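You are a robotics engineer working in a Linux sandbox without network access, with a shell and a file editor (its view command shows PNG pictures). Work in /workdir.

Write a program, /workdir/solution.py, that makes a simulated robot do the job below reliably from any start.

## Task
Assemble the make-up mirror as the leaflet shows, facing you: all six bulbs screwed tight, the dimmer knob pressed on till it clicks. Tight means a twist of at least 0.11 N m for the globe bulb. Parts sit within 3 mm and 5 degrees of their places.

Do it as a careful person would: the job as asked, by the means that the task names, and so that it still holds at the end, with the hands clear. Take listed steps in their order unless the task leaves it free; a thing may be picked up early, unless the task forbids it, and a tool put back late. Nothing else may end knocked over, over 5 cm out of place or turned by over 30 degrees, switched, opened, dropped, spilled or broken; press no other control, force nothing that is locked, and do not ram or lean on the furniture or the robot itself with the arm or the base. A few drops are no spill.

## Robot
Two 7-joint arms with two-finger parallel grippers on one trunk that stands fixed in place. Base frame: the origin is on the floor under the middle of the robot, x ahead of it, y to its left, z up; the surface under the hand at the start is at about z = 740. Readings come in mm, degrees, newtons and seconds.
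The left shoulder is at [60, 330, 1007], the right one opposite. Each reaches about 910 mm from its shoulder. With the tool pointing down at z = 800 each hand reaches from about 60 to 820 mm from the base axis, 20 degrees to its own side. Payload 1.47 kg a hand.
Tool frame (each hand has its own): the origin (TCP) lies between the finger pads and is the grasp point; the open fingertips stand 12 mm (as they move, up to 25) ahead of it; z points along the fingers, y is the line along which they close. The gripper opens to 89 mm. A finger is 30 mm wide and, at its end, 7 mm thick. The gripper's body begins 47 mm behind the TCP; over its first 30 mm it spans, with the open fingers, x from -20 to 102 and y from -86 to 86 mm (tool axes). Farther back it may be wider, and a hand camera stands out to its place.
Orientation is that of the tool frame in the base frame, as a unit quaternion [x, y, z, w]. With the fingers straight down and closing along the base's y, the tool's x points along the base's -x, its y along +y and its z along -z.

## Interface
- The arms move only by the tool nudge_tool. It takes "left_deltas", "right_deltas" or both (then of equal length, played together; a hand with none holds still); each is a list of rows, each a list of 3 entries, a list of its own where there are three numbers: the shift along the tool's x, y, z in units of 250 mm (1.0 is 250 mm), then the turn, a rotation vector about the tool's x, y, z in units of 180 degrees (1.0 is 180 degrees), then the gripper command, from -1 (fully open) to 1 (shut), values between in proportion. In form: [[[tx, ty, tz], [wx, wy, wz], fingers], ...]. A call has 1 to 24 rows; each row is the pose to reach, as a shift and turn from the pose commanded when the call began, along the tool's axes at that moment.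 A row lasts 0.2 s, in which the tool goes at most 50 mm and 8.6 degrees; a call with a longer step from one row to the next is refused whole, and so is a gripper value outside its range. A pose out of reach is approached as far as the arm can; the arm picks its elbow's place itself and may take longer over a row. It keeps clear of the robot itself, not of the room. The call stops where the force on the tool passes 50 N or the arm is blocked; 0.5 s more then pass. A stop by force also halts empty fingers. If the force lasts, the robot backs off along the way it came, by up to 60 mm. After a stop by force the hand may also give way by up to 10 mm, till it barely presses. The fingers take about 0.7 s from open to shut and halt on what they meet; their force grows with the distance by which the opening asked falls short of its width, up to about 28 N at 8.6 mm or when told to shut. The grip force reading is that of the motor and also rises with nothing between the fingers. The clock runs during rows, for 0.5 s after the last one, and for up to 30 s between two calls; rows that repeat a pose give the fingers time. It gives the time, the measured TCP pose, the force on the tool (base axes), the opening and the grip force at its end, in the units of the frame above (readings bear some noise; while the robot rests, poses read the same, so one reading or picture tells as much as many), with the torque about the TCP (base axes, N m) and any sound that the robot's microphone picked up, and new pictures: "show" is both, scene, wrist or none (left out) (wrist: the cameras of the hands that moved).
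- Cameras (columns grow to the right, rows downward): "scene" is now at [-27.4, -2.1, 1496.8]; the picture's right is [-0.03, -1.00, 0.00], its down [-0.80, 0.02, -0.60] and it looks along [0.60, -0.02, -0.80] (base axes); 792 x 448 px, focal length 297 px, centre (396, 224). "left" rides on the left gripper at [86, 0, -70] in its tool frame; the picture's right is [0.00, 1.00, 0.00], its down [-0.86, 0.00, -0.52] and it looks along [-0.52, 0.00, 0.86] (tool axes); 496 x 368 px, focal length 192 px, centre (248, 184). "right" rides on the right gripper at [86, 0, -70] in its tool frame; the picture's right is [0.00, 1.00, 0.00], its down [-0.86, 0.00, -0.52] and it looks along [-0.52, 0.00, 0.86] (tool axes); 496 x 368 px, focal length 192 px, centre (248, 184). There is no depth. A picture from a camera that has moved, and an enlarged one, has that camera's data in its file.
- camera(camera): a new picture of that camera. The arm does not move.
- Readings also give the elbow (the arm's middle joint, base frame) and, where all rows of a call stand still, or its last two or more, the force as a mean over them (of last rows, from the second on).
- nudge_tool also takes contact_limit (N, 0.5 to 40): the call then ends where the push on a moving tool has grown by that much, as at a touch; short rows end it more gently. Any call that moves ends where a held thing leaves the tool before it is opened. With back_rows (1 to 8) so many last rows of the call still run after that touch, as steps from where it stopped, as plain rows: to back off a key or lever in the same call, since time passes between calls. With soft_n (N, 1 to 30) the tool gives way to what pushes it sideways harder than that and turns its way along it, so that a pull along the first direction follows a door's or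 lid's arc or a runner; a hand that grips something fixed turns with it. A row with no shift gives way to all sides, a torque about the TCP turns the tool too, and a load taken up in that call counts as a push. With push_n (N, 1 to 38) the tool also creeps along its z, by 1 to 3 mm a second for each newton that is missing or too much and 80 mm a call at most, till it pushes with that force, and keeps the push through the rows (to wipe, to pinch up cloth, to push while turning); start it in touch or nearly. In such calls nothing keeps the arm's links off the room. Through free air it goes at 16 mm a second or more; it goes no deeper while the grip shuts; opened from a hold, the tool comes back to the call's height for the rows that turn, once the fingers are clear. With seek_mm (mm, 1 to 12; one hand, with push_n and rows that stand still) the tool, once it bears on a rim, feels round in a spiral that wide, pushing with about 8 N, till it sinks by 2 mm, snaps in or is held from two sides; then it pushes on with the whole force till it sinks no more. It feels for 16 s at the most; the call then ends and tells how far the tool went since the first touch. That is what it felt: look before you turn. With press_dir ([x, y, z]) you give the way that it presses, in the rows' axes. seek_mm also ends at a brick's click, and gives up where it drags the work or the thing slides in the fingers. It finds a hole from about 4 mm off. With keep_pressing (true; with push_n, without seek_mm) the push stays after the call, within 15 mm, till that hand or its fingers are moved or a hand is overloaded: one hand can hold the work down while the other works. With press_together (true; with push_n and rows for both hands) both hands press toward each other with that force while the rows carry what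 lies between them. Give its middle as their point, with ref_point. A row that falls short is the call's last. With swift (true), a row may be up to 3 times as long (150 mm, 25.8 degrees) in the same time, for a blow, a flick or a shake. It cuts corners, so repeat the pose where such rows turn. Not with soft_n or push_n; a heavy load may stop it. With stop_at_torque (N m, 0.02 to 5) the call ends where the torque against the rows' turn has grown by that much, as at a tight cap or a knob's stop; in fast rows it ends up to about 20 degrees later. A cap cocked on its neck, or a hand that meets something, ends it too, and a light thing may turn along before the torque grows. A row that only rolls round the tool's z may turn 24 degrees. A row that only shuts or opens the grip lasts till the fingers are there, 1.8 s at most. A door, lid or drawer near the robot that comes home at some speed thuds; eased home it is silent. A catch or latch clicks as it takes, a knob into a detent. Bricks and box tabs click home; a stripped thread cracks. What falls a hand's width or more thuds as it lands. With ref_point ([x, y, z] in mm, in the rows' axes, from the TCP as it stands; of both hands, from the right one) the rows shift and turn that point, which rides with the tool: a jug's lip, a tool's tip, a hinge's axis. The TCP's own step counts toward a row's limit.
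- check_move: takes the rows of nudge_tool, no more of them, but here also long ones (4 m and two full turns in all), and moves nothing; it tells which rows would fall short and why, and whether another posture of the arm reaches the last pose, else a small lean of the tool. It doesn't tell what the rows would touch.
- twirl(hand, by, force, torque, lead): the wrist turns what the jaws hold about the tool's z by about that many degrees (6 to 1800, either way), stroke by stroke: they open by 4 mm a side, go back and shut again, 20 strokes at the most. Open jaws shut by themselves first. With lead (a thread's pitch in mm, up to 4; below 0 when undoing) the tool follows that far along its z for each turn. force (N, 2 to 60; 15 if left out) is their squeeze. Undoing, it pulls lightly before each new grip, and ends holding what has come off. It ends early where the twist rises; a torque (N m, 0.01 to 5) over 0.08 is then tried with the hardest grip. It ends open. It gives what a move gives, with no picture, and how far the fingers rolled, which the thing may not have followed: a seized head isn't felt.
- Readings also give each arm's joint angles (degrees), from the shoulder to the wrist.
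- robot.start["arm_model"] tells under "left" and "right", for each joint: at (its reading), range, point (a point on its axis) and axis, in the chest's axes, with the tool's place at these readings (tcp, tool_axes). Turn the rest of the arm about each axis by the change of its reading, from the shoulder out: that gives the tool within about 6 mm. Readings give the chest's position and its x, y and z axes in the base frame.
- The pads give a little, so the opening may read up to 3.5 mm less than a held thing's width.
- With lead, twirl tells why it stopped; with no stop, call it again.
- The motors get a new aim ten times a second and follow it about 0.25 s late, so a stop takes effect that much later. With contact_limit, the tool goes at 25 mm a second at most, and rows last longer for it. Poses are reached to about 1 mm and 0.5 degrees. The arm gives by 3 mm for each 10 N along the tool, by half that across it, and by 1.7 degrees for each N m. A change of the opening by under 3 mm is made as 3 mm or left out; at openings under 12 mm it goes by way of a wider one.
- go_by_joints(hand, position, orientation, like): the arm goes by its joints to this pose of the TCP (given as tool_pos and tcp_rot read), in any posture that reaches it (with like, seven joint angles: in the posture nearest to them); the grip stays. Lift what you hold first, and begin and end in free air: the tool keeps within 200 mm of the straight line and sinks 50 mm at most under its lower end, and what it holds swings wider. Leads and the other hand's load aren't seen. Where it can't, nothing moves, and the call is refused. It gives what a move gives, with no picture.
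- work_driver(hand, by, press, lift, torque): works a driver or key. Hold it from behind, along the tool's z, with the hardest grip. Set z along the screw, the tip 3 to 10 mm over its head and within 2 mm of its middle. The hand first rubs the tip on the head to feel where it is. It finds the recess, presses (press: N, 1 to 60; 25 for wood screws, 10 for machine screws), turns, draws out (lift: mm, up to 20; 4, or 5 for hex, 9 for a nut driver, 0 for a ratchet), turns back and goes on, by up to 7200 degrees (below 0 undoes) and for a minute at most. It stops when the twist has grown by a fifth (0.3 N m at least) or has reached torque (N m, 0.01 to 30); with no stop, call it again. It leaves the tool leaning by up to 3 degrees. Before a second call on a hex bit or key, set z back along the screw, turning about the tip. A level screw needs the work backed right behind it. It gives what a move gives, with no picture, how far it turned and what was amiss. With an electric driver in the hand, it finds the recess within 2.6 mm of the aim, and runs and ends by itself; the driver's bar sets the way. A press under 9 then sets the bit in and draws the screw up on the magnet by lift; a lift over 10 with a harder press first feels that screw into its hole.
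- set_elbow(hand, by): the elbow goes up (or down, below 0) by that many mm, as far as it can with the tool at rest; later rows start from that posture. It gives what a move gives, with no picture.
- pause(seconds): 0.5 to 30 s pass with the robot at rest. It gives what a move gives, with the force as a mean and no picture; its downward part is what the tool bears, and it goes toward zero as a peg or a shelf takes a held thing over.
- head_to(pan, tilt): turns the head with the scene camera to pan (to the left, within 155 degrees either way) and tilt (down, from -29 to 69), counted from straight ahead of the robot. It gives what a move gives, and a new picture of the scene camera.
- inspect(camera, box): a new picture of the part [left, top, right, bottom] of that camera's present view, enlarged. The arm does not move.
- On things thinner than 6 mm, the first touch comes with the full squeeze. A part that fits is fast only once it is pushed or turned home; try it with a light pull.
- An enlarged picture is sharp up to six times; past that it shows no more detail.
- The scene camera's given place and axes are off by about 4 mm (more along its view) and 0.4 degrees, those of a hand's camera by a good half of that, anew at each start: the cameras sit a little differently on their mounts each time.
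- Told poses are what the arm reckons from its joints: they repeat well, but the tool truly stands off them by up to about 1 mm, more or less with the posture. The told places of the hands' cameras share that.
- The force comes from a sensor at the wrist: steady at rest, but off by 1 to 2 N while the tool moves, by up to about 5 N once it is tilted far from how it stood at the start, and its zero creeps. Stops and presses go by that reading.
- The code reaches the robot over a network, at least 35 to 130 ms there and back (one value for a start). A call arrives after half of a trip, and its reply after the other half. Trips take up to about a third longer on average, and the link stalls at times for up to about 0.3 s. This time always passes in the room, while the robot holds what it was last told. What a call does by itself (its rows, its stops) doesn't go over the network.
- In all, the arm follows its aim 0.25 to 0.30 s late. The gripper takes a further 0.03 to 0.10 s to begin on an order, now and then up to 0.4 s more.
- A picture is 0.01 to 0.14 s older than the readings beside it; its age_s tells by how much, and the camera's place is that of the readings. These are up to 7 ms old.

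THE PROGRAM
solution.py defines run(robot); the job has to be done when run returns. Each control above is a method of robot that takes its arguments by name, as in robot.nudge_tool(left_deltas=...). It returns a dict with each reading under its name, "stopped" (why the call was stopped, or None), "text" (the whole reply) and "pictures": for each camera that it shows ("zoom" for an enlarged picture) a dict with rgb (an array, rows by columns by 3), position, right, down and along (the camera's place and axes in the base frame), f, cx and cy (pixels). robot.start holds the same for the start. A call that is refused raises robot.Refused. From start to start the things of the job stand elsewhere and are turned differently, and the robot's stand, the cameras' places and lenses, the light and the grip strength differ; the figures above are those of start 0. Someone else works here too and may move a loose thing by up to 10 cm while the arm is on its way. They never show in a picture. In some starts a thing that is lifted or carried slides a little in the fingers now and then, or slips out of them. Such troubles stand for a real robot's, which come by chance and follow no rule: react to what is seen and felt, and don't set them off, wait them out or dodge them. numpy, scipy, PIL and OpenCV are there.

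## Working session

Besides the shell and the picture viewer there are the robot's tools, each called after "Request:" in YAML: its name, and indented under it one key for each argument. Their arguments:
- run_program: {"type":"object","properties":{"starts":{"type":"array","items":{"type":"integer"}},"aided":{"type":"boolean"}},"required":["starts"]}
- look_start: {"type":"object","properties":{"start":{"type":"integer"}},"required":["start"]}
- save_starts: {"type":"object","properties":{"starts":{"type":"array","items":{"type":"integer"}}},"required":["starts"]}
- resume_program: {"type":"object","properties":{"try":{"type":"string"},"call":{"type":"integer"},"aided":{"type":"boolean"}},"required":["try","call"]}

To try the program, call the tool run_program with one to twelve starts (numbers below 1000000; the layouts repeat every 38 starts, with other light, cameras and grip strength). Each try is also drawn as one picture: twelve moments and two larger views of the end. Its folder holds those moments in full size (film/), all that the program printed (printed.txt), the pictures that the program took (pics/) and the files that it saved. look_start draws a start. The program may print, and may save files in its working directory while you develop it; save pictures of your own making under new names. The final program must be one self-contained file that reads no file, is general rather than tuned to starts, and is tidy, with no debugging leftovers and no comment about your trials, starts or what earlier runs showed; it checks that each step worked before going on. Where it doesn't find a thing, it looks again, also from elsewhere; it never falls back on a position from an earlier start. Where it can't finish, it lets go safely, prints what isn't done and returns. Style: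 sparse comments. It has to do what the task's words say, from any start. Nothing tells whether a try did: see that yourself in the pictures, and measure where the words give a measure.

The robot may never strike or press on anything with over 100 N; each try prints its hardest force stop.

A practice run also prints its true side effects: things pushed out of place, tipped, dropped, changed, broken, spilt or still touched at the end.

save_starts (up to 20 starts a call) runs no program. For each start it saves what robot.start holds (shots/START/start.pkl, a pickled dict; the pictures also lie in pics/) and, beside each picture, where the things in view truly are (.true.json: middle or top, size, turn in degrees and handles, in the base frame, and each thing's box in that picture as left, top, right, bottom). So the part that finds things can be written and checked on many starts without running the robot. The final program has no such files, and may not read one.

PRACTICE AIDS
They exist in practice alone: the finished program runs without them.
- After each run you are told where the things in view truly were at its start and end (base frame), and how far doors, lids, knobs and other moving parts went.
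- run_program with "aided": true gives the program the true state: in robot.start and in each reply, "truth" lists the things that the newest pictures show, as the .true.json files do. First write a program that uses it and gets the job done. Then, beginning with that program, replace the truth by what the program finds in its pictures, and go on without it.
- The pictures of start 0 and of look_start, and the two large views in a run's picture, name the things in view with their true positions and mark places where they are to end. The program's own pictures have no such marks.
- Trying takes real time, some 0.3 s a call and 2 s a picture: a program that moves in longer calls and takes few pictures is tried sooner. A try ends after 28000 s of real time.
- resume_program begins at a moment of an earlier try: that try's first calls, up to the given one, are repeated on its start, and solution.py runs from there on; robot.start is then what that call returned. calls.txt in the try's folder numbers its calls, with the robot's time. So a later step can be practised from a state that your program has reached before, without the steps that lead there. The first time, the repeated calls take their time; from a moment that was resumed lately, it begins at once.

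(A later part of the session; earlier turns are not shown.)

```bash
cd /workdir; ls runs | tail -12; ls runs/039_start163 | head -40; grep -n -E "Setback|STEP|FAULT|fault" runs/039_start163/log.txt | head -60; cat dev/e17.py; cat dev/dbg.py
```

```text
037_start91
037_start92
037_start93
037_start94
038_start117
038_start121
038_start130
038_start19
039_start152
039_start153
039_start158
039_start163
calls.txt
film
film.png
log.txt
pics
printed.txt
solution.py
state_c114.pkl
state_c121.pkl
state_c150.pkl
state_c193.pkl
state_c358.pkl
state_c375.pkl
state_c392.pkl
state_c410.pkl
state_c56.pkl
state_c86.pkl
220:@@ FAULT side
225:Setback: injected drop.
422:@@ FAULT lay
425:Setback: injected: the foot is not where it was.
455:Setback: the left arm finds no way there.
482:Setback: the left arm finds no way there.
509:Setback: the left arm finds no way there.
537:Setback: the left arm finds no way there.
N = {}
def nth(tag, n):
    N[tag] = N.get(tag, 0) + 1
    if N[tag] == n: print('@@ FAULT', tag); return True
def drop(arm):
    arm.grip(arm.opening + 14); arm.grip(0); raise Slipped('injected drop')
def hook(cls, name, before=None, after=None):
    f = getattr(cls, name)
    def g(s, *a, **k):
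        r = before(s, *a) if before else None
        if r is not None: return r
        r = f(s, *a, **k)
        if after: after(s, *a)
        return r
    setattr(cls, name, g)
def faults(*kinds):
    if 'knob' in kinds: hook(Arm, 'press', lambda arm, way, force, *a: True if arm.held == 'knob' and force > 10 else None)
    if 'side' in kinds: hook(Bench, 'lift', after=lambda j, arm: arm.held.startswith('bulb') and nth('side', 2) and drop(arm))
    if 'dropknob' in kinds: hook(Bench, 'lift', after=lambda j, arm: arm.held == 'knob' and nth('dropknob', 1) and drop(arm))
    if 'dropdish' in kinds: hook(Bench, 'lift', after=lambda j, arm: arm.held == 'dish' and nth('dropdish', 1) and drop(arm))
    if 'end' in kinds: hook(Job, 'fetch_bulb', after=lambda j, arm, name: nth('end', 2) and drop(arm))
    def moved(j, arm):
        if nth('lay', 1):
            arm.move(shift(0, 0, 1) @ arm.pose); j.fitted.discard('foot'); raise Trouble('injected: the foot is not where it was')
    if 'lay' in kinds: hook(Job, 'insert_frame', moved)
    def loose(j, arm, k, first, span):
        if k >= 4 and nth('socket', 2):
            M = j.see_socket(arm, k); arm.move(facing(M, 46, first) @ arm.grasp, step=15, settle=1); return 0
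    if 'socket' in kinds: hook(Job, 'start_thread', loose)
def run(robot):
    faults('knob', 'side', 'end', 'lay', 'socket')
    go(begin(robot))


# ---- development only
import time as _time, pickle as _pickle, builtins as _b, os as _os, traceback as _tb
np.set_printoptions(precision=2, suppress=True, linewidth=200)
_LOG = None if _os.environ.get('FAKE') else open('log.txt', 'w')
def print(*a, **k):
    if a and str(a[0]).startswith('Setback'):
        e = __import__('sys').exc_info()[1]
        if not isinstance(e, Trouble): _b.print('BUG', _tb.format_exc()[-900:], file=_LOG); _b.print('BUG', repr(e))
        _b.print(*a)
    _b.print(*a, **k, file=_LOG, flush=True)
def _f(v, d=1): return '[' + ' '.join(f'{x:.{d}f}' for x in v) + ']'
def _call(job, name, **k):
    try: r = getattr(job.robot, name)(**k)
    except job.robot.Refused as e: print('REFUSED', name, _f(k.get('like', []), 0), e); raise
    job.state = r = {**job.state, **r}; job.calls = getattr(job, 'calls', 0) + 1; job.snaps += 'heard: snap' in r['text']
    for t in r.get('truth') or []:
        if name in ('inspect', 'camera'): job.__dict__.setdefault('truths', []).append((job.calls, t))
    if name in ('inspect', 'camera'):
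        if k['camera'] != 'scene' and name == 'inspect' and _os.environ.get('CAMLOG', ''):
            print('   cam', _f((inv(getattr(job, k['camera']).pose) @ camera_pose(r['pictures']['zoom']))[:3, 3], 2))
        return r
    h = k.get('hand') or ('left' if 'left_deltas' in k else 'right' if 'right_deltas' in k else getattr(job, '_h', 'left'))
    job._h = h
    extra = [l for l in r['text'].split('\n') if not l.startswith(('t:', 'left_', 'right_', 'chest', 'head pan', 'truth', 'left joints', 'right joints'))]
    o = ' '.join(f'{a}={b}' for a, b in k.items() if a not in ('left_deltas', 'right_deltas', 'hand', 'position', 'orientation', 'like', 'press_dir', 'ref_point'))
    n = len(k.get(h + '_deltas', []))
    if 'like' in k: o += f"like={_f(k['like'], 0)} off={np.abs(np.array(k['like']) - r[h + '_joint angles']).max():.0f}"
    print(f"#{job.calls} t={r['t']} {name[:4]}{n or ''} {h[0].upper()} {o} p={_f(r[h+'_tool_pos'])} F={_f(r[h+'_contact_force'])} T={_f(r[h+'_torque'],2)} op={r[h+'_opening']} q={_f(r[h+'_joint angles'],0)}", ' | '.join(extra)[:300])
    return r
Bench.call = _call
def _wrap(cls, name, after=None, quiet=False):
    f = getattr(cls, name)
    def g(self, *a, **k):
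        quiet or print(f'>> {name}', *[x.side if isinstance(x, Arm) else x for x in a if isinstance(x, (str, Arm))]); t = _time.process_time()
        try: r = f(self, *a, **k)
        except Trouble as e: print(f'!! {name}: {e}'); raise
        if after: after(self, r, *a)
        return r
    setattr(cls, name, g)
def tcentre(name, T):
    k = name.split()[0]
    return apply(T, {'bulb': (0, 0, 10.7), 'knob': (0, 0, -9), 'dish': (0, 0, -13), 'foot': (0, 0, 27), 'frame': (0, -31, 8), 'board': (0, 0, 2.5)}[k])
def versus(job, name, T, tag=''):
    """compares a pose with the newest truth"""
    key = {'bulb': 'globe', 'frame': 'mirror frame'}.get(name.split()[0], name.split()[0]); c = tcentre(name, T)
    L = [(n, t) for n, t in getattr(job, 'truths', [])[-150:] if key in t['name']]
    if not L: return
    near = [(n, t) for n, t in L if norm(np.array(t['centre']) - c) < 25] or L
    n, t = max(near, key=lambda x: (x[0], -norm(np.array(x[1]['centre']) - c)))
    tilt = angle(T[:3, 2], -Z if key == 'globe' else Z)
    print(f"   {tag} {name} at {_f(c)} err {_f(c - t['centre'])} yaw {yaw_of(T):.1f}/{t['yaw']} tilt {tilt:.1f}/{t['tilt']} (#{n})")
def _places(job, r, *a):
    for n, T in job.places.items():
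        if n.split()[0] in ('bulb', 'knob', 'dish', 'foot', 'frame') and n not in job.fitted and (not a or norm(T[:3, 3] - a[1]) < 150): versus(job, n, T)
_wrap(Bench, 'survey', _places); _wrap(Bench, 'look_round', _places)
_wrap(Bench, 'calibrate', lambda j, r, arm: (print('   mount', arm.camera.mount), versus(j, 'frame', j.places['frame'])))
_wrap(Bench, 'take', lambda j, r, arm, *a: print('   grasp', _f(inv(arm.grasp)[:3, 3]), 'axis', _f(arm.grasp[2, :3], 2), 'tool', _f(arm.pose[:3, 2], 2)))
_wrap(Job, 'look_at_foot', lambda j, r, *a: versus(j, 'foot', r))
_wrap(Bench, 'check_hold', lambda j, r, arm, *a: (print('   grasp', _f(inv(arm.grasp)[:3, 3]), 'axis', _f(arm.grasp[2, :3], 2)), versus(j, arm.held, arm.load)))
for _n in ('stand_bulb', 'turn_foot', 'fit_knob', 'press_knob', 'fit_dish', 'fit_frame', 'lay_frame', 'hand_over', 'insert_frame', 'fit_bulb', 'clear_hand', 'set_down', 'search'):
    if hasattr(Job, _n): _wrap(Job, _n)
def save(job, tag):
    S = {k: v for k, v in job.__dict__.items() if not callable(v) and k not in ('robot', 'left', 'right', 'arms', 'scene', 'room', 'truths', 'state')}
    D = dict(S=S, things=job.room.things, start=job.first, lens=job.scene.lens, smount=job.scene.mount, state={k: v for k, v in job.state.items() if k != 'pictures'},
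             arms=[dict(mount=a.camera.mount, **{k: v for k, v in a.__dict__.items() if k not in ('job', 'room', 'chain', 'camera', 'other')}) for a in job.arms])
    S.pop('first'); _pickle.dump(D, open(f'state_{tag}.pkl', 'wb')); print(f'== saved {tag} at call {job.calls}')
def begin(robot, path=None):
    if not path:
        job = Job(robot); job.first = robot.start; return job
    D = _pickle.load(open(path, 'rb')); now = robot.start
    class R:
        start, Refused = D['start'], robot.Refused
        def __getattr__(s, n): return getattr(robot, n)
    job = Job(R()); job.first = D['start']; job.state = {**D['state'], **now, 'pictures': {'scene': D['lens']}}
    job.scene = Camera(job, 'scene', lambda: np.eye(4)); job.scene.mount = D['smount']; job.__dict__.update(D['S']); job.room.things = D['things']
    for a, d in zip(job.arms, D['arms']): a.camera.mount = d.pop('mount'); a.__dict__.update(d)
    return job
def steps(job, *names):
    try:
        for n in names: getattr(job, n)(); save(job, n)
    except Exception:
        print(_tb.format_exc()[-700:]); _b.print('FAILED', _tb.format_exc()[-100:]); save(job, 'failed'); return True
def _show(name, f):
    def after(j, r, *a): print(f'   {name}:', f(j, r, *a))
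    _wrap(Job, name, after, True)
_show('check_bulb', lambda j, r, arm: f"grasp {_f(inv(arm.grasp)[:3, 3], 2)} axis {_f(arm.grasp[2, :3], 3)}")
_show('see_socket', lambda j, r, arm, k: f"{k} {_f(r[:3, 3])} z {_f(r[:3, 2], 3)} vs seat {_f(apply(inv(j.places['foot'] @ SEATS['frame'] @ shift(SOCKETS[k])), r[:3, 3]))}")
_show('face_socket', lambda j, r, *a: r)
_show('standing_out', lambda j, r, *a: f'{r:.1f}')
_show('start_thread', lambda j, r, *a: r)
_show('regrip', lambda j, r, arm, k, *a: f"idle {r:.3f} turned {j.turned[k]:.0f} at {_f(j.spot(lit(k)))}")
_show('tighten', lambda j, r, arm, k, *a: f"turned {j.turned[k]:.0f}")
_show('check_frame', lambda j, r, arm, *a: (versus(j, 'frame', r), f"grasp {_f(arm.grasp[:3, 3])} {_f(rotvec(arm.grasp))}")[1])
def _next(job, _f0=Job.next_step):
    step = _f0(job)
    if step and job.scene and hasattr(job, 'first'): save(job, f'c{job.calls}')
    if 'knob' in job.fitted: versus(job, 'knob', job.places['knob'])
    if getattr(job, 'until', None) and job.until(job): raise KeyboardInterrupt
    return step
Job.next_step = _next
def go(job, until=None):
    job.until = until
    try:
        job.work(); job.finish()
    except KeyboardInterrupt: pass
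    except Exception:
        print(_tb.format_exc()[-1200:]); _b.print('CRASH', _tb.format_exc()[-150:]); save(job, 'failed')
    _b.print('setbacks', job.setbacks, 'fitted', len(job.fitted), 'tight', len(job.tight), 'cpu', int(_time.process_time()))
_show('frame_lean', lambda j, r: (versus(j, 'frame', j.places['foot'] @ SEATS['frame']), versus(j, 'foot', j.places['foot']), f'{r:.2f}')[2])
_wrap(Job, 'right_frame')
```

```bash
cd /workdir; cat src/j_bulbs.py
```

```text
    # -- 5: the bulbs

    def fetch_bulb(self, arm, name):
        """Takes a standing bulb end on and draws it out of its holder."""
        floor = self.spot(self.holder_under(self.spot(name))) - 13 * Z

        def refit(picture, T):
            share, centre = fit_globe(picture, match(picture, globe_outline, [shift(T[:3, 3])], 12, 1)[1][:3, 3])
            aside = norm((centre - floor)[:2])
            return share * (aside < 13), pointing(centre, floor - centre if aside > 3.5 else -Z, T[:3, 0])

        self.note(name, bulb_at(level(self.spot(name), floor[2] + BULB_TIP), -Z))
        grasps = [(0, turn(Z, roll) @ shift(0, 0, -END_DEPTH), None) for roll in range(0, 360, 15)]
        self.take(arm, name, grasps, 2 * GLOBE, refit, square=True)
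        taken = arm.pose
        arm.move(taken @ shift(0, 0, -20), taken @ shift(0, 0, -70), step=20, settle=1)
        self.check_bulb(arm)
        arm.source = taken @ inv(arm.grasp)

    def check_bulb(self, arm):
        """Looks how a bulb held end on sits in the fingers."""
        picture = arm.camera.look(apply(arm.load, [0 * Z, 22 * Z]), 27)
        share, B = fit_held(picture, arm.load)
        if abs(arm.opening - 2 * GLOBE + 1.5) > 5:
            raise Slipped('the bulb left the fingers')
        if share < .45:
            raise Trouble('the bulb is not seen in the fingers')
        arm.grasp = inv(pointing(B[:3, 3], B[:3, 2], arm.pose[:3, 0])) @ arm.pose

    def socket(self, k, mouth=None):
        """A socket's pose; a seen mouth tells how the frame leans in its slot."""
        if mouth is None:
            return self.places['frame'] @ shift(SOCKETS[k])
        M = self.places['foot'] @ SEATS['frame'] @ shift(SOCKETS[k])
        lean = np.degrees((apply(inv(M), mouth)[2] + 1) / (SOCKETS[k] - TONGUE_END)[1])
        M = pose(mouth, (M @ turn(X, np.clip(lean, -2.3, 2.3)))[:3, :3])
        self.note('frame', M @ shift(-SOCKETS[k]))
        return M

    def face_socket(self, arm, k, grasp, width=None):
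        """Brings the hand before a socket, with room for long strokes; gives their first roll and their span."""
        M, rolls = self.socket(k), np.arange(0, 675, 15)
        gaps = self.roomy([facing(M, TIGHT + END_DEPTH, roll) for roll in rolls], 50, ('frame', lit(k)), ())
        sweeps = [(first, span, gaps[(rolls >= first) & (rolls <= first + span)].min())
                  for span in (300, 255, 210, 165, 135, 105) for first in rolls[:24]]
        ways = [(3000 / span + max(0, 12 - gap) / 3 if gap > 4 else np.inf,
                 [facing(M, out, first + roll) @ grasp for out, roll in ((85, 0), (LOOSE, 0), (LOOSE, span / 2), (TIGHT, span))])
                for first, span, gap in sweeps]
        return sweeps[arm.reach(ways, width=width)][:2]

    def see_socket(self, arm, k):
        M = self.socket(k)
        picture = arm.camera.look(M[:3, 3], 32)
        M = match(picture, mouth_outline, [M @ shift(0, 0, out) for out in (0, -6, 6, -12, 12)], 12, 1)[1]
        share, M = fit([picture], mouth_outline, M, (4, 4, 6, 0, 0, 0), 1.5)
        if share < .55:
            raise Trouble('a socket is not where it was')
        return self.socket(k, M[:3, 3])

    def standing_out(self, arm):
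        """How far the held globe is seen to stand out from the socket."""
        share, out = fit_collar(arm.camera.look(apply(arm.load, LOOSE * Z), 26), arm.load)
        return out if share > .5 else np.nan

    def start_thread(self, arm, k, first, span):
        """Sets the held bulb into a socket and turns it till the thread holds it against a light pull."""
        for push in (1, 1.5, 2, 2.5):
            M = self.see_socket(arm, k)
            self.check_bulb(arm)
            if angle(arm.grasp[:3, 2], Z) > 9:
                raise Trouble('the bulb sits askew in the fingers')
            axis = inv(arm.grasp)
            arm.move(facing(M, 44, first) @ arm.grasp, step=15, settle=1)
            arm.move(facing(M, LOOSE - push, first) @ arm.grasp, step=1.5, settle=1, contact_limit=4)
            if not self.standing_out(arm) > LOOSE + 1.5:
                start = arm.pose
                cocked = arm.roll(span, span * LEAD, 8, axis, stop_at_torque=.12)
                before, turned = self.standing_out(arm), rolled(start, arm.pose)
                if not cocked:
                    resisted = arm.move(arm.pose @ shift(0, 0, -2.5), step=1.25, settle=1, contact_limit=4)
                    if resisted or max(before - 1.5, TIGHT + 2) < self.standing_out(arm) < min(before + 1.5, LOOSE - .3):
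                        return turned
                arm.roll(-turned, -turned * LEAD, 8, axis)
            if arm.move(facing(M, 50, first) @ arm.grasp, step=2, contact_limit=4):
                return 0
            arm.move(facing(M, 85, first) @ arm.grasp, settle=1)
        raise Trouble('a bulb does not catch in its socket')

    def regrip(self, arm, k, first):
        """Shuts the open fingers on a globe that sits in its socket."""
        out = max(TIGHT, LOOSE - self.turned[k] * LEAD)
        B = facing(self.socket(k), out, first)
        share, B = fit_limb(arm.camera.look(B[:3, 3], 34), B, 12)
        if share < .55:
            self.see_socket(arm, k)
            del self.turned[k]
            self.fitted.remove(lit(k))
            self.forget(lit(k))
            raise Slipped('a bulb fell out of its socket')
        B = facing(self.socket(k, apply(B, out * Z)), out, first)
        self.note(lit(k), B)
        arm.move(B @ shift(0, 0, -END_DEPTH), step=15, settle=1)
        idle = arm.twist
        if abs(arm.grip(0) - 2 * GLOBE + 1.5) > 4:
            raise Trouble('the fingers missed a bulb')
        return idle

    def tighten(self, arm, k, first, span):
        """Turns a started bulb stroke by stroke, at last in small steps, till it holds the twist."""
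        seated = self.turned[k] > FREE_TURNS + 150
        for _ in range(20):
            idle, start = self.regrip(arm, k, first), arm.pose
            for pace, end in ((22, min(span, FREE_TURNS - self.turned[k])), (8, span)):
                rest = end - rolled(start, arm.pose)
                if rest > 2 * pace and not seated:
                    seated = arm.roll(rest, rest * LEAD, pace, stop_at_torque=.12)
            steps = 0
            while seated and rolled(start, arm.pose) < span and idle - arm.twist < TWIST:
                arm.roll(3, pace=3)
                steps += 1
                seated = steps < 3 or idle - arm.twist > .06
            held, turned = arm.twist, rolled(start, arm.pose)
            self.turned[k] += turned
            arm.grip(49)
            if arm.twist - held > TWIST - .02 and self.turned[k] > FREE_TURNS:
                self.tight.add(k)
                return arm.move(arm.pose @ shift(0, 0, -65), step=25)
            seated = seated or arm.twist - held > .09
            arm.roll(-turned)
        raise Trouble('a bulb does not come tight')

    def fit_bulb(self):
        """Screws in one more bulb."""
        for k in set(self.turned) - self.tight:
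            arm = self.arms[k % 2]
            arm.other.park()
            return self.tighten(arm, k, *self.face_socket(arm, k, shift(0, 0, -END_DEPTH), 49))
        name = self.next_bulb()
        arm = self.arms_by(self.spot(name))[0]
        k = max(set(range(6)) - self.tight, key=lambda k: (self.arms[k % 2] is arm, k))
        self.fetch_bulb(arm, name)
        first, span = self.face_socket(arm, k, arm.grasp)
        start = facing(self.socket(k), 0, first)
        self.turned[k] = self.start_thread(arm, k, first, span)
        self.fitted.add(lit(k))
        self.note(lit(k), arm.load)
        arm.grip(49)
        arm.held = None
        arm.roll(-rolled(start, arm.pose))
        self.tighten(arm, k, first, span)

    def frame_lean(self):
        """How far the middle of the finished frame stands ahead of its place."""
        seat = self.places['foot'] @ SEATS['frame']
        picture = self.scene.look(apply(seat, SOCKETS + TIGHT * Z), 35)
        share, T = fit([picture], lamps_outline, seat @ shift(TONGUE_END), (1, .5, 1, 3, 1.5, 1), 8)
        if share < .5:
            raise Trouble('the mirror is not where it was')
        return apply(inv(seat) @ T, -TONGUE_END)[2]

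    def right_frame(self):
        """The bulbs tip the frame forward. Tipping it back slides its tongue to the slot's front wall, which holds it upright."""
        arm = self.arms_by(self.spot('foot'))[0]
        for push, limit in ((12, 1.5), (14, 3), (15, 3)):
            self.survey()
            if self.frame_lean() < limit:
                break
            top = self.places['foot'] @ SEATS['frame'] @ shift(0, 112, 9)
            pokes = np.array([facing(top, tip_depth(0), roll) for roll in range(0, 360, 15)])
            gaps = self.roomy(pokes @ shift(0, 0, push), 0, ('frame',), ())
            ways = [(max(0, 20 - gap) if gap > 8 else np.inf, [P @ shift(0, 0, -90), P]) for P, gap in zip(pokes, gaps)]
            P = pokes[arm.reach(ways, width=0)]
            arm.move(P @ shift(0, 0, -18), step=25, settle=1)
            arm.move(P @ shift(0, 0, push), step=3, settle=1, contact_limit=6)
            arm.move(P @ shift(0, 0, -12), step=2)
            arm.move(P @ shift(0, 0, -90), step=25)
        self.righted = True

    def next_bulb(self):
        """The name of a bulb that stands in a holder and has been looked at."""
        for _ in range(6):
            if not self.loose('bulb'):
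                self.search('bulb')
            self.stand_bulbs(self.lying)
            standing = [name for name in self.loose('bulb') if name not in self.lying()]
            if not standing:
                break
            name = min(standing, key=lambda n: (self.arms_by(self.spot(n))[0].parked, self.spot(n)[0]))
            arm = self.arms_by(self.spot(name))[0]
            arm.other.park()
            if name in self.seen:
                return name
            self.look_round(arm, self.spot(name))
        raise Trouble('no bulb can be taken end on')
```

```bash
cd /workdir; sed -n 385,470p runs/039_start163/log.txt | cut -c1-230; tail -30 runs/039_start163/log.txt | cut -c1-230
```

```text
#305 t=418.8 nudg1 R  p=[686.1 -372.6 799.7] F=[-0.2 -0.4 -0.3] T=[0.05 -0.06 0.03] op=51.3 q=[18 34 -25 112 105 28 65] 
#306 t=420.2 nudg3 R  p=[644.0 -388.2 846.5] F=[-0.9 -0.5 0.0] T=[0.04 -0.11 0.03] op=51.3 q=[18 22 -27 122 98 27 67] 
#308 t=421.8 go_b R like=[13 9 -22 123 78 40 54] off=2 p=[634.6 -320.2 939.9] F=[-0.4 -0.4 -0.1] T=[0.04 -0.05 0.01] op=51.3 q=[12 9 -20 123 78 39 54] 
#309 t=422.9 go_b R like=[8 -4 -16 125 59 53 40] off=4 p=[578.6 -276.8 1016.3] F=[-0.3 -0.1 -0.3] T=[0.06 -0.07 -0.01] op=51.3 q=[12 -4 -20 125 58 52 41] 
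#310 t=424.1 go_b R like=[3 -16 -11 127 39 66 27] off=0 p=[495.6 -269.6 1062.2] F=[-0.7 -0.5 -0.7] T=[0.12 -0.09 -0.02] op=51.3 q=[3 -17 -11 127 39 66 27] 
#311 t=425.3 go_b R like=[-3 -29 -5 128 20 79 13] off=0 p=[406.4 -302.0 1083.2] F=[-1.2 -0.6 -0.2] T=[0.07 -0.17 -0.05] op=51.3 q=[-2 -29 -6 128 20 79 14] 
#312 t=426.5 go_b R like=[-8 -42 0 130 0 92 0] off=0 p=[315.5 -365.7 1102.3] F=[-0.8 -0.3 -0.4] T=[0.06 -0.12 0.00] op=51.3 q=[-8 -42 -0 130 -0 92 0] 
>> stand_bulb left bulb 24
!! stand_bulb: a bulb is hemmed in
#313 t=429.0 go_b L like=[-14 -20 14 126 20 76 -10] off=2 p=[429.6 255.8 1029.8] F=[0.0 -0.4 -0.4] T=[0.05 0.00 0.02] op=88.8 q=[-12 -20 13 126 19 76 -10] 
#314 t=430.3 go_b L like=[-19 2 28 122 39 60 -21] off=7 p=[503.8 146.1 949.1] F=[-0.4 -1.3 0.1] T=[0.16 -0.04 0.07] op=88.8 q=[-13 2 22 122 39 60 -21] 
#315 t=431.5 go_b L like=[-25 25 43 119 59 44 -31] off=0 p=[549.9 58.1 891.9] F=[-0.7 -0.8 0.0] T=[0.08 -0.04 0.13] op=88.8 q=[-25 24 42 119 59 44 -31] 
#316 t=432.5 nudg2 L  p=[550.4 56.6 890.0] F=[-0.7 -0.8 -0.5] T=[0.02 -0.05 0.15] op=48.0 q=[-25 25 42 119 59 44 -31] 
#318 t=433.9 nudg3 L  p=[549.4 40.6 809.1] F=[-0.6 -0.9 0.0] T=[0.07 -0.06 0.14] op=48.0 q=[-20 38 41 117 61 35 -40] 
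#319 t=435.9 nudg7 L contact_limit=6 p=[550.1 15.4 791.9] F=[-0.7 -0.7 0.3] T=[0.11 -0.06 0.15] op=48.0 q=[-17 42 41 115 62 31 -41] 
#321 t=437.6 nudg1 L  p=[550.4 16.4 792.6] F=[-0.5 0.6 0.2] T=[-0.36 -0.02 0.10] op=33.9 q=[-18 42 42 115 62 31 -42] 
#322 t=441.2 nudg15 L  p=[550.9 -32.9 929.8] F=[-1.0 1.2 -1.1] T=[-0.03 -0.07 0.09] op=20.1 q=[-13 25 43 113 58 38 -20] 
#323 t=442.2 nudg1 L  p=[550.9 -33.0 929.3] F=[-0.5 -0.4 -2.3] T=[0.10 -0.04 0.10] op=26.1 q=[-13 25 43 113 58 38 -20] 
#324 t=443.8 nudg5 L  p=[551.5 -62.7 908.7] F=[0.0 1.2 -1.7] T=[0.04 -0.02 0.08] op=26.4 q=[-9 30 43 110 57 33 -20] 
#325 t=445.6 nudg1 L  p=[551.9 -62.7 909.0] F=[-0.9 1.6 0.2] T=[-0.23 -0.05 0.05] op=20.1 q=[-9 30 43 110 58 33 -21] 
#326 t=447.6 nudg7 L  p=[551.8 -63.9 999.0] F=[-0.6 -0.6 -4.9] T=[0.45 -0.04 0.13] op=20.1 q=[-10 20 42 107 54 42 -9] 
>> hand_over left
#327 t=448.9 go_b L like=[4 18 33 97 35 58 -21] off=0 p=[496.9 -93.4 1030.9] F=[-0.5 -0.7 -5.4] T=[0.35 -0.12 0.07] op=20.1 q=[3 18 33 98 35 58 -21] 
#328 t=450.0 go_b L like=[17 15 24 88 16 74 -33] off=1 p=[460.7 -78.4 1058.5] F=[-0.5 -0.3 -5.1] T=[0.21 -0.13 0.04] op=20.1 q=[17 15 24 89 16 73 -34] 
#329 t=451.2 go_b L like=[31 13 14 78 -3 90 -45] off=1 p=[450.0 -33.6 1109.8] F=[0.0 -0.2 -5.7] T=[0.03 0.01 0.01] op=20.1 q=[30 13 16 78 -3 90 -45] 
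#330 t=452.2 nudg2 L  p=[450.2 -33.8 1109.3] F=[0.0 0.3 -5.6] T=[-0.03 0.01 0.02] op=20.1 q=[30 13 16 78 -4 90 -45] 
    frame at [443.5 -33.6 987.1] err [-0.5 0.4 0.1] yaw -90.3/-90.0 tilt 90.4/90 (#331)
   check_frame: grasp [-1.3 92.3 0.6] [89.5 -0.0 0.1]
#332 t=453.8 go_b R like=[-18 -31 7 131 19 95 11] off=1 p=[330.0 -297.0 1052.4] F=[-0.6 -0.3 -0.9] T=[0.09 -0.06 -0.02] op=51.3 q=[-17 -31 7 131 19 95 12] 
#333 t=454.9 go_b R like=[-28 -21 15 132 38 97 22] off=2 p=[352.7 -237.2 1029.3] F=[-1.0 -0.5 -0.6] T=[0.11 -0.10 -0.10] op=51.3 q=[-26 -20 13 132 38 97 23] 
#334 t=456.1 go_b R like=[-38 -10 22 133 58 100 33] off=3 p=[392.5 -197.4 1034.4] F=[-1.2 -0.4 -1.1] T=[0.18 -0.05 -0.16] op=51.3 q=[-35 -10 20 133 57 100 33] 
#335 t=457.3 go_b R like=[-48 1 30 134 77 103 44] off=12 p=[450.0 -195.8 1062.7] F=[-0.1 -0.1 -0.6] T=[0.09 -0.02 -0.01] op=51.3 q=[-36 0 18 134 77 103 44] 
#336 t=458.3 nudg2 R  p=[450.4 -197.0 1061.5] F=[-0.9 -0.3 -0.4] T=[0.07 -0.02 -0.11] op=45.3 q=[-36 1 18 134 77 103 44] 
#337 t=463.2 nudg18 R contact_limit=6 p=[450.3 -96.1 1062.8] F=[-0.7 -0.2 -0.6] T=[0.10 -0.02 -0.10] op=45.3 q=[-27 -3 25 138 90 93 45] 
#338 t=464.4 nudg1 R  p=[450.1 -96.3 1062.7] F=[-1.6 -0.4 -0.6] T=[0.15 -0.07 -0.06] op=20.1 q=[-27 -3 25 138 90 93 45] 
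#339 t=465.6 nudg1 L  p=[450.5 -33.8 1109.2] F=[-0.1 0.3 -0.7] T=[-0.03 -0.02 0.01] op=49.5 q=[30 13 16 78 -4 89 -45] 
#340 t=466.9 nudg4 L  p=[450.0 -33.8 1194.3] F=[0.1 0.0 -0.4] T=[0.01 0.01 0.02] op=49.5 q=[33 22 16 51 -7 108 -44] 
@@ FAULT lay
#341 t=468.5 nudg1 R  p=[450.1 -96.1 1062.9] F=[-1.2 -0.5 -0.5] T=[-0.22 -0.03 -0.16] op=20.1 q=[-27 -3 25 138 89 92 45] 
!! fit_frame: injected: the foot is not where it was
Setback: injected: the foot is not where it was.
>> clear_hand left
>> clear_hand right
#342 t=469.3 nudg1 R  p=[450.3 -96.2 1064.1] F=[-1.1 -0.4 -0.9] T=[-0.17 -0.03 -0.15] op=20.1 q=[-27 -4 25 138 89 93 45] 
#343 t=471.7 nudg4 R contact_limit=15 p=[449.7 -96.3 1104.2] F=[-0.7 -0.2 -5.7] T=[-0.19 -0.02 -0.09] op=20.1 q=[-27 -8 24 136 91 95 51] 
>> survey
#344 t=473.0 go_b L like=[20 0 11 77 -4 103 -29] off=3 p=[456.0 122.7 1201.8] F=[0.0 0.0 0.0] T=[0.00 0.00 0.00] op=49.5 q=[22 0 8 77 -4 103 -29] 
#345 t=474.4 go_b L like=[6 -21 5 104 -2 97 -15] off=1 p=[405.5 269.0 1171.7] F=[0.2 0.8 -0.8] T=[-0.10 0.03 0.01] op=49.5 q=[7 -21 4 104 -2 97 -14] 
#346 t=475.9 go_b L like=[-8 -42 0 130 0 92 0] off=0 p=[315.2 366.5 1102.4] F=[0.0 0.0 -0.5] T=[0.03 0.00 0.01] op=49.5 q=[-8 -42 -0 130 -0 92 0] 
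#347 t=478.0 go_b R like=[-20 -20 20 135 73 96 42] off=2 p=[370.4 -77.5 1103.9] F=[-0.5 -0.3 -5.1] T=[-0.17 -0.01 -0.06] op=20.1 q=[-18 -20 19 135 73 96 42] 
#348 t=479.9 go_b R like=[-12 -32 17 133 55 98 32] off=0 p=[306.3 -92.3 1101.2] F=[-0.5 -0.4 -5.3] T=[-0.03 0.05 -0.05] op=20.1 q=[-13 -32 18 133 55 98 32] 
#349 t=481.3 go_b R like=[-10 -37 9 132 28 95 16] off=1 p=[316.2 -220.0 1082.0] F=[-1.0 -0.2 -5.3] T=[0.01 0.07 -0.06] op=20.1 q=[-9 -37 8 132 28 95 16] 
#350 t=482.6 go_b R like=[-8 -42 0 130 0 92 0] off=0 p=[315.8 -366.1 1102.0] F=[-0.9 -0.4 -5.4] T=[0.10 0.13 0.00] op=20.1 q=[-8 -42 -0 130 0 92 0] 
    foot at [721.0 -75.0 767.0] err [-0.0 1.0 -0.0] yaw -88.8/-89.0 tilt 0.0/0 (#358)
    bulb 27 at [577.2 -366.6 778.3] err [1.2 0.4 0.3] yaw -26.6/-117.0 tilt 0.0/0 (#358)
    bulb 28 at [638.6 -368.0 778.3] err [1.6 -1.0 0.3] yaw -26.6/167.0 tilt 0.0/0 (#358)
    bulb 29 at [470.3 342.7 749.3] err [-7.7 -7.3 -6.7] yaw -26.6/16.0 tilt 0.0/69 (#358)
    bulb 30 at [697.8 -367.4 778.3] err [0.8 1.6 0.3] yaw -26.6/-103.0 tilt 0.0/0 (#358)
    bulb 31 at [619.2 120.1 778.3] err [0.2 1.1 0.3] yaw -26.6/-127.0 tilt 0.0/0 (#358)
    bulb 32 at [718.1 101.7 757.3] err [-0.9 1.7 -20.7] yaw -26.6/-4.0 tilt 0.0/180 (#358)
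== saved c358 at call 358
    knob at [700.3 -141.4 770.0] err [0.3 1.6 -0.0] yaw -88.8/-89.0 tilt 0.0/0 (#358)
>> lay_frame
>> hand_over right
#359 t=489.4 nudg16 R  p=[448.8 -94.1 1064.6] F=[-0.8 -0.6 -5.6] T=[-0.19 -0.03 -0.08] op=20.1 q=[-4 -4 2 138 88 91 45] 
#360 t=490.4 nudg2 R  p=[449.6 -95.4 1064.5] F=[-0.8 -0.3 -5.6] T=[-0.20 -0.03 -0.11] op=20.1 q=[-4 -3 2 137 89 92 46] 
    frame at [442.3 -32.9 988.4] err [0.3 1.1 0.4] yaw -90.2/-90.0 tilt 89.7/90 (#361)
   check_frame: grasp [62.0 45.4 0.6] [68.7 -69.3 -69.8]
!! hand_over: the left arm finds no way there
!! lay_frame: the left arm finds no way there
Setback: the left arm finds no way there.
>> clear_hand left
>> clear_hand right
#362 t=491.6 nudg1 R  p=[449.5 -95.4 1064.4] F=[-0.8 -0.5 -5.5] T=[-0.21 -0.03 -0.11] op=20.1 q=[-4 -3 2 137 89 92 46] 
#363 t=493.8 nudg4 R contact_limit=15 p=[449.7 -96.4 1104.6] F=[-0.7 -0.5 -5.5] T=[-0.21 -0.04 -0.08] op=20.1 q=[-4 -7 1 136 89 93 51] 
>> survey
#364 t=495.3 go_b R like=[-5 -15 1 134 62 90 37] off=1 p=[395.6 -137.9 1061.7] F=[-1.0 -0.6 -5.0] T=[-0.15 -0.03 -0.13] op=20.1 q=[-6 -14 1 134 62 90 36] 
#365 t=496.6 go_b R like=[-6 -22 0 133 34 88 22] off=2 p=[368.5 -226.2 1033.7] F=[-0.8 -0.4 -5.6] T=[0.06 0.06 -0.07] op=20.1 q=[-8 -22 1 132 35 88 22] 
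#366 t=497.8 go_b R like=[-8 -32 1 131 17 90 11] off=1 p=[342.8 -292.1 1060.0] F=[-0.5 -0.1 -5.7] T=[0.05 0.15 -0.01] op=20.1 q=[-8 -32 1 131 18 90 10] 
#367 t=498.9 go_b R like=[-8 -42 0 130 0 92 0] off=0 p=[315.5 -365.9 1102.3] F=[-0.4 -0.3 -5.4] T=[0.08 0.20 0.00] op=20.1 q=[-8 -42 -0 130 0 92 0] 
    foot at [721.0 -75.0 767.0] err [-0.0 1.0 -0.0] yaw -88.9/-89.0 tilt 0.0/0 (#375)
    bulb 33 at [577.2 -366.6 778.3] err [1.2 0.4 0.3] yaw -26.6/-117.0 tilt 0.0/0 (#375)
    bulb 34 at [638.6 -368.0 778.3] err [1.6 -1.0 0.3] yaw -26.6/167.0 tilt 0.0/0 (#375)
    bulb 35 at [470.3 342.7 749.3] err [-7.7 -7.3 -6.7] yaw -26.6/16.0 tilt 0.0/69 (#375)
    bulb 36 at [697.8 -367.4 778.3] err [0.8 1.6 0.3] yaw -26.6/-103.0 tilt 0.0/0 (#375)
    bulb 37 at [619.2 120.1 778.3] err [0.2 1.1 0.3] yaw -26.6/-127.0 tilt 0.0/0 (#375)
#418 t=547.6 go_b L like=[26 2 -0 72 -0 106 -31] off=9 p=[463.9 132.3 1219.3] F=[0.2 0.1 -0.6] T=[-0.01 0.03 0.02] op=49.5 q=[18 2 8 72 -1 106 -31] 
#419 t=548.9 go_b L like=[43 25 -0 42 -0 113 -47] off=2 p=[448.4 -33.2 1209.6] F=[-0.2 0.3 -0.8] T=[-0.04 -0.03 0.00] op=49.5 q=[43 24 1 43 -1 113 -47] 
#420 t=549.9 nudg2 L  p=[449.2 -33.4 1209.2] F=[0.0 0.5 -0.8] T=[-0.07 0.02 0.02] op=44.7 q=[42 24 1 44 -1 112 -46] 
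#421 t=554.8 nudg18 L contact_limit=6 p=[449.7 -34.0 1109.0] F=[-0.2 0.2 -0.5] T=[0.00 -0.02 0.01] op=44.7 q=[42 12 2 78 -1 89 -46] 
#422 t=556.0 nudg1 L  p=[449.6 -34.1 1108.8] F=[-0.5 0.3 -0.8] T=[-0.07 0.07 -0.05] op=20.1 q=[42 12 2 78 -1 89 -46] 
#423 t=557.2 nudg1 R  p=[448.6 -95.9 1065.6] F=[-1.0 0.0 -0.3] T=[0.06 -0.02 -0.14] op=49.5 q=[-4 -3 1 138 89 92 45] 
#424 t=558.6 nudg4 R  p=[449.0 -180.6 1065.0] F=[-0.9 -0.6 -0.4] T=[0.07 -0.01 -0.12] op=49.5 q=[-10 -0 -6 134 79 102 44] 
#425 t=560.0 go_b L like=[30 11 -3 76 13 87 -50] off=0 p=[520.5 29.8 1151.2] F=[0.2 0.0 -5.6] T=[0.12 0.04 0.02] op=20.1 q=[31 11 -3 76 12 87 -50] 
#426 t=561.1 go_b L like=[18 14 11 86 27 73 -37] off=1 p=[527.6 -28.7 1093.2] F=[0.2 -0.5 -5.6] T=[0.29 0.00 0.02] op=20.1 q=[18 13 11 86 27 72 -37] 
#427 t=562.2 go_b L like=[5 16 24 97 42 58 -24] off=0 p=[538.7 -59.1 1047.4] F=[0.0 -0.5 -5.6] T=[0.34 -0.02 0.05] op=20.1 q=[6 16 24 97 42 58 -24] 
#428 t=563.3 go_b L like=[-7 19 38 107 57 44 -11] off=1 p=[551.2 -59.6 1001.2] F=[-0.5 -0.7 -4.9] T=[0.44 -0.03 0.13] op=20.1 q=[-6 18 37 108 57 44 -11] 
#429 t=564.9 nudg5 L  p=[550.8 -60.1 920.9] F=[-0.5 -0.5 -4.8] T=[0.46 -0.01 0.12] op=20.1 q=[-6 27 38 110 62 37 -22] 
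#430 t=566.7 nudg6 L contact_limit=3 p=[551.6 -60.1 910.3] F=[-0.3 -0.7 -4.4] T=[0.34 -0.08 0.18] op=20.1 q=[-5 28 37 110 62 36 -23] 
#431 t=567.7 nudg1 L  p=[551.8 -60.0 909.9] F=[-0.7 0.4 -2.7] T=[0.11 -0.07 0.14] op=26.1 q=[-5 28 37 110 62 36 -23] 
#432 t=569.3 nudg5 L  p=[551.0 -30.2 930.5] F=[-0.5 -0.2 -3.2] T=[0.04 -0.06 0.11] op=26.1 q=[-9 23 37 113 62 41 -23] 
#433 t=571.0 nudg1 L  p=[550.3 -31.4 931.4] F=[-0.5 -0.9 0.0] T=[0.36 -0.08 0.17] op=20.1 q=[-8 23 37 112 62 40 -22] 
#434 t=574.6 nudg15 L  p=[551.5 16.8 793.7] F=[-1.0 2.6 3.0] T=[-0.86 -0.19 0.04] op=31.5 q=[-12 40 35 114 68 36 -45] 
#435 t=577.1 nudg1 L  p=[551.4 17.3 792.3] F=[-0.5 -0.9 0.1] T=[0.09 -0.04 0.14] op=48.0 q=[-12 39 34 114 67 35 -44] 
#436 t=578.3 nudg3 L  p=[548.7 68.2 828.5] F=[-0.2 -0.6 -0.1] T=[0.04 -0.01 0.10] op=48.0 q=[-18 31 33 118 64 43 -41] 
>> clear_hand left
#437 t=581.5 nudg5 L contact_limit=15 p=[548.8 122.5 865.4] F=[-0.3 -1.0 -0.1] T=[0.07 -0.03 0.11] op=48.0 q=[-23 24 31 120 61 52 -39] 
#438 t=582.7 go_b L like=[-18 2 20 124 40 65 -26] off=6 p=[496.9 188.0 946.2] F=[-0.5 -0.2 -0.5] T=[0.03 -0.04 0.08] op=48.0 q=[-24 2 27 124 40 65 -26] 
#439 t=583.9 go_b L like=[-13 -20 10 127 20 79 -13] off=0 p=[419.6 271.8 1030.6] F=[0.1 -0.2 0.0] T=[0.04 0.03 0.01] op=48.0 q=[-13 -20 10 127 20 78 -13] 
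#440 t=585.9 go_b L like=[-8 -42 0 130 0 92 0] off=0 p=[316.7 365.1 1102.5] F=[0.4 0.2 -0.6] T=[-0.03 0.08 0.01] op=48.0 q=[-8 -42 0 130 -0 92 0] 
>> clear_hand right
#441 t=587.1 go_b R like=[-10 -11 -4 133 59 100 33] off=0 p=[389.0 -187.0 1058.6] F=[-1.4 -0.4 -0.5] T=[0.11 -0.06 -0.17] op=49.5 q=[-10 -11 -4 133 59 100 33] 
#442 t=588.3 go_b R like=[-9 -21 -3 132 39 97 22] off=0 p=[349.4 -227.4 1051.4] F=[-1.3 -0.7 -0.6] T=[0.14 -0.11 -0.13] op=49.5 q=[-10 -21 -3 132 40 97 22] 
#443 t=589.5 go_b R like=[-9 -32 -1 131 20 95 11] off=1 p=[328.8 -291.1 1061.7] F=[-1.6 -1.0 -0.4] T=[0.15 -0.22 -0.10] op=49.5 q=[-10 -32 -1 131 20 95 11] 
#444 t=590.8 go_b R like=[-8 -42 0 130 0 92 0] off=0 p=[315.7 -366.1 1102.8] F=[-0.9 0.1 0.0] T=[-0.01 -0.14 0.00] op=49.5 q=[-8 -42 -0 130 0 92 0] 
Not done: the foot is not in place; the frame is not in place; 6 of the bulbs are not tight.
```

```bash
cd /workdir; sed -n 1,384p runs/039_start163/log.txt | grep -v "^#" | cut -c1-200 | head -150
```

```text
>> survey
    frame at [561.7 -127.6 789.1] err [8.7 3.4 0.1] yaw 0.9/1.0 tilt 0.0/0 (#21)
    foot at [788.2 -121.0 767.0] err [10.2 3.0 0.0] yaw 2.6/3.0 tilt 0.0/0 (#21)
    knob at [672.6 -439.0 757.0] err [9.6 3.0 0.0] yaw 0.0/86.0 tilt 0.0/0 (#21)
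    dish at [683.1 206.8 761.0] err [10.1 3.8 0.0] yaw -0.0/-161.0 tilt 0.0/0 (#21)
    bulb 9 at [754.0 -446.6 757.3] err [3.0 11.4 -6.7] yaw -26.6/33.0 tilt 0.0/71 (#21)
    bulb 10 at [607.8 -418.0 757.3] err [-2.2 4.0 -6.7] yaw -26.6/22.0 tilt 0.0/69 (#21)
    bulb 11 at [686.2 93.7 757.3] err [0.2 1.7 -9.7] yaw -26.6/-42.0 tilt 0.0/85 (#21)
    bulb 12 at [603.9 97.5 757.3] err [-0.1 8.5 -7.7] yaw -26.6/50.0 tilt 0.0/74 (#21)
    bulb 13 at [591.9 173.2 757.3] err [5.9 -7.8 -6.7] yaw -26.6/45.0 tilt 0.0/69 (#21)
    bulb 14 at [676.4 -237.1 749.3] err [9.4 12.9 -6.7] yaw -26.6/-46.0 tilt 0.0/69 (#21)
>> calibrate left
   mount [ 0.99 -1.68  0.15 -0.13  0.2  -0.01]
    frame at [553.2 -128.7 789.3] err [0.2 2.3 0.3] yaw 1.0/1.0 tilt 0.1/0 (#30)
>> calibrate right
   mount [ 0.46 -1.49 -1.46  0.05 -0.04 -0.03]
    frame at [553.1 -129.4 788.7] err [0.1 1.6 -0.3] yaw 0.9/1.0 tilt 0.0/0 (#42)
>> survey
    frame at [553.1 -129.4 789.0] err [0.1 1.6 -0.0] yaw 0.9/1.0 tilt 0.0/0 (#56)
    foot at [777.8 -122.9 767.0] err [-0.2 1.1 -0.0] yaw 2.6/3.0 tilt 0.0/0 (#56)
    knob at [663.7 -440.6 757.0] err [0.7 1.4 0.0] yaw 0.0/86.0 tilt 0.0/0 (#56)
    dish at [672.8 203.7 761.0] err [-0.2 0.7 -0.0] yaw -0.0/-161.0 tilt 0.0/0 (#56)
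    bulb 15 at [744.1 -448.6 757.3] err [-6.9 9.4 -6.7] yaw -26.6/33.0 tilt 0.0/71 (#56)
    bulb 16 at [597.9 -420.0 757.3] err [-12.1 2.0 -6.7] yaw -26.6/22.0 tilt 0.0/69 (#56)
    bulb 17 at [676.3 91.7 757.3] err [-9.7 -0.3 -9.7] yaw -26.6/-42.0 tilt 0.0/85 (#56)
    bulb 18 at [593.9 95.5 757.3] err [-10.1 6.5 -7.7] yaw -26.6/50.0 tilt 0.0/74 (#56)
    bulb 19 at [582.0 171.2 757.3] err [-4.0 -9.8 -6.7] yaw -26.6/45.0 tilt 0.0/69 (#56)
    bulb 20 at [669.1 -237.5 749.3] err [2.1 12.5 -6.7] yaw -26.6/-46.0 tilt 0.0/69 (#56)
== saved c56 at call 56
>> turn_foot
>> take right foot
   grasp [-24.5 28.1 46.8] axis [0.58 0.00 -0.81] tool [0.58 0.02 -0.81]
>> look_at_foot right
    foot at [771.6 -75.5 766.8] err [0.6 1.5 -0.2] yaw -25.6/-26.0 tilt 0.0/0 (#73)
>> take right foot
   grasp [-48.7 0.0 24.6] axis [0.59 0.00 -0.81] tool [0.25 0.53 -0.81]
>> look_at_foot right
    foot at [721.3 -75.4 766.9] err [0.3 0.6 -0.1] yaw -89.3/-89.0 tilt 0.0/0 (#86)
== saved c86 at call 86
>> fit_knob
>> look_round right
    knob at [664.1 -439.9 757.0] err [1.1 2.1 -0.0] yaw -0.0/86.0 tilt 0.0/0 (#91)
    bulb 15 at [750.6 -456.7 764.3] err [-0.4 1.3 0.3] yaw -131.5/33.0 tilt 71.5/71 (#91)
    bulb 16 at [609.6 -421.2 764.3] err [-0.4 0.8 0.3] yaw -92.3/22.0 tilt 68.0/69 (#91)
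>> take right knob
   grasp [-0.1 -0.6 11.4] axis [-0.01 0.00 -1.00] tool [-0.00 0.00 -1.00]
>> check_hold right
   grasp [-0.1 -0.0 11.3] axis [0.00 0.00 -1.00]
    knob at [663.2 -441.2 812.6] err [0.2 0.8 -0.4] yaw 85.8/86.0 tilt 0.2/0 (#99)
>> check_hold right
   grasp [0.3 0.3 11.4] axis [-0.01 -0.00 -1.00]
    knob at [699.2 -140.4 797.2] err [0.2 1.6 -0.8] yaw -89.0/-89.0 tilt 0.4/0 (#109)
>> check_hold right
   grasp [0.3 0.2 11.5] axis [-0.01 -0.00 -1.00]
    knob at [699.1 -141.8 787.1] err [0.1 1.2 -0.9] yaw -89.3/-89.0 tilt 0.3/1 (#111)
== saved c114 at call 114
    knob at [699.5 -141.3 769.9] err [0.5 1.7 -18.1] yaw -89.2/-89.0 tilt 0.0/1 (#111)
>> press_knob
>> look_at_foot right
    foot at [721.2 -74.1 766.8] err [0.2 1.9 -0.2] yaw -89.3/-89.0 tilt 0.0/0 (#116)
== saved c121 at call 121
    knob at [700.0 -140.3 769.8] err [-0.0 1.7 -1.2] yaw -89.3/-89.0 tilt 0.0/0 (#117)
>> fit_dish
>> look_round left
    dish at [672.6 204.4 761.1] err [-0.4 1.4 0.1] yaw 0.0/-161.0 tilt 0.0/0 (#133)
    bulb 17 at [684.8 93.8 768.1] err [-1.2 1.8 1.1] yaw -80.1/-42.0 tilt 86.0/85 (#133)
    bulb 18 at [593.9 95.5 757.3] err [-10.1 6.5 -7.7] yaw -26.6/50.0 tilt 0.0/74 (#133)
    bulb 19 at [585.4 182.3 765.0] err [-0.6 1.3 1.0] yaw -17.4/45.0 tilt 71.3/69 (#133)
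>> take left dish
   grasp [4.1 -0.3 7.4] axis [0.25 0.00 -0.97] tool [0.12 -0.21 -0.97]
>> check_hold left
   grasp [4.1 -0.0 7.5] axis [0.25 -0.00 -0.97]
    dish at [671.4 204.5 815.8] err [-0.6 2.5 -0.2] yaw 0.0/-161.0 tilt 0.6/1 (#141)
>> check_hold left
   grasp [4.3 0.3 7.3] axis [0.24 -0.01 -0.97]
    dish at [701.4 -14.2 800.9] err [-0.6 1.8 0.9] yaw 31.0/-130.0 tilt 0.5/0 (#145)
== saved c150 at call 150
    knob at [700.0 -140.4 769.7] err [0.0 2.6 -0.3] yaw -88.9/-89.0 tilt 0.0/0 (#150)
>> fit_frame
>> stand_bulb left bulb 19
!! stand_bulb: a bulb is hemmed in
>> stand_bulb left bulb 17
>> take left bulb 17
   grasp [-1.6 2.0 13.6] axis [0.71 0.32 0.63] tool [0.52 0.42 -0.74]
>> check_hold left
   grasp [-4.5 -0.2 12.3] axis [0.68 0.33 0.65]
    bulb 17 at [681.1 93.7 820.4] err [-0.9 -0.3 -0.6] yaw -80.4/-54.0 tilt 84.0/88 (#157)
>> check_hold left
   grasp [-4.3 0.2 12.8] axis [0.67 0.36 0.64]
    bulb 17 at [676.3 124.4 837.8] err [3.3 -0.6 1.8] yaw 33.7/107.0 tilt 2.0/11 (#159)
>> stand_bulb left bulb 19
!! stand_bulb: a bulb is hemmed in
>> look_round left
    bulb 17 at [667.4 126.4 778.6] err [3.4 0.4 0.6] yaw -26.6/103.0 tilt 0.0/20 (#171)
    bulb 19 at [586.7 182.2 765.4] err [-0.3 1.2 1.4] yaw -17.8/48.0 tilt 69.4/69 (#171)
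    bulb 18 at [604.7 91.3 765.8] err [-0.3 2.3 0.8] yaw -115.2/51.0 tilt 76.1/74 (#171)
>> stand_bulb left bulb 18
>> take left bulb 18
   grasp [0.0 -0.3 14.3] axis [0.59 0.49 0.64] tool [0.50 0.02 -0.86]
@@ FAULT side
!! stand_bulb: injected drop
!! fit_frame: injected drop
Setback: injected drop.
>> clear_hand left
>> clear_hand right
>> survey
    frame at [553.1 -129.4 789.0] err [0.1 1.6 -0.0] yaw 0.9/1.0 tilt 0.0/0 (#193)
    bulb 21 at [744.1 -448.6 757.3] err [-6.9 9.4 -6.7] yaw -26.6/33.0 tilt 0.0/71 (#193)
    bulb 22 at [600.5 -420.7 757.3] err [-9.5 1.3 -6.7] yaw -26.6/22.0 tilt 0.0/69 (#193)
    bulb 23 at [585.9 83.6 757.3] err [-9.1 7.6 -6.7] yaw -26.6/25.0 tilt 0.0/70 (#193)
    bulb 24 at [584.6 171.5 757.3] err [-2.4 -9.5 -6.7] yaw -26.6/48.0 tilt 0.0/69 (#193)
    bulb 25 at [667.6 125.9 778.3] err [3.6 -0.1 0.3] yaw -26.6/103.0 tilt 0.0/20 (#193)
    bulb 26 at [669.1 -237.5 749.3] err [2.1 12.5 -6.7] yaw -26.6/-46.0 tilt 0.0/69 (#193)
== saved c193 at call 193
    knob at [700.0 -140.4 769.7] err [0.0 2.6 -0.3] yaw -88.9/-89.0 tilt 0.0/0 (#193)
>> fit_frame
>> look_round left
    bulb 23 at [594.6 77.9 764.7] err [-0.4 1.9 0.7] yaw -123.5/25.0 tilt 71.2/70 (#200)
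    bulb 24 at [586.3 182.1 764.9] err [-0.7 1.1 0.9] yaw -17.7/48.0 tilt 70.0/69 (#200)
    bulb 25 at [667.2 126.1 778.1] err [3.2 0.1 0.1] yaw -26.6/103.0 tilt 0.0/20 (#200)
>> stand_bulb left bulb 24
>> take left bulb 24
   grasp [-0.6 0.9 13.0] axis [0.64 0.00 0.76] tool [0.15 0.48 -0.87]
>> check_hold left
   grasp [-0.9 -0.1 14.3] axis [0.70 0.00 0.71]
    bulb 24 at [585.3 183.2 819.6] err [-0.7 0.2 0.6] yaw -17.5/40.0 tilt 74.6/69 (#212)
>> check_hold left
   grasp [-1.2 -0.1 13.6] axis [0.67 0.00 0.74]
    bulb 24 at [476.9 351.3 818.1] err [-1.1 0.3 0.1] yaw -45.1/21.0 tilt 66.9/64 (#216)
>> stand_bulb left bulb 23
>> take left bulb 23
   grasp [-0.9 -0.3 14.9] axis [0.66 0.32 0.68] tool [0.50 -0.07 -0.87]
>> check_hold left
   grasp [-1.0 0.1 15.0] axis [0.66 0.33 0.68]
    bulb 23 at [594.7 78.8 819.6] err [-1.3 2.8 0.6] yaw -124.8/24.0 tilt 71.8/70 (#227)
>> check_hold left
   grasp [-1.0 0.1 15.0] axis [0.68 0.33 0.66]
    bulb 23 at [617.6 118.0 838.4] err [0.6 2.0 2.4] yaw 123.2/-127.0 tilt 1.9/2 (#229)
>> look_round left
    bulb 24 at [476.8 351.0 756.4] err [-1.2 1.0 0.4] yaw -43.3/16.0 tilt 69.7/69 (#241)
>> stand_bulb left bulb 24
!! stand_bulb: a bulb is hemmed in
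>> look_round right
    bulb 21 at [744.1 -448.6 757.3] err [-6.9 9.4 -6.7] yaw -26.6/33.0 tilt 0.0/71 (#251)
    bulb 22 at [609.6 -420.9 764.2] err [-0.4 1.1 0.2] yaw -92.8/22.0 tilt 69.1/69 (#251)
>> stand_bulb right bulb 22
>> take right bulb 22
   grasp [0.8 0.7 13.3] axis [0.80 0.00 0.60] tool [0.26 -0.03 -0.97]
>> check_hold right
   grasp [0.5 -0.1 14.1] axis [0.79 0.01 0.61]
```

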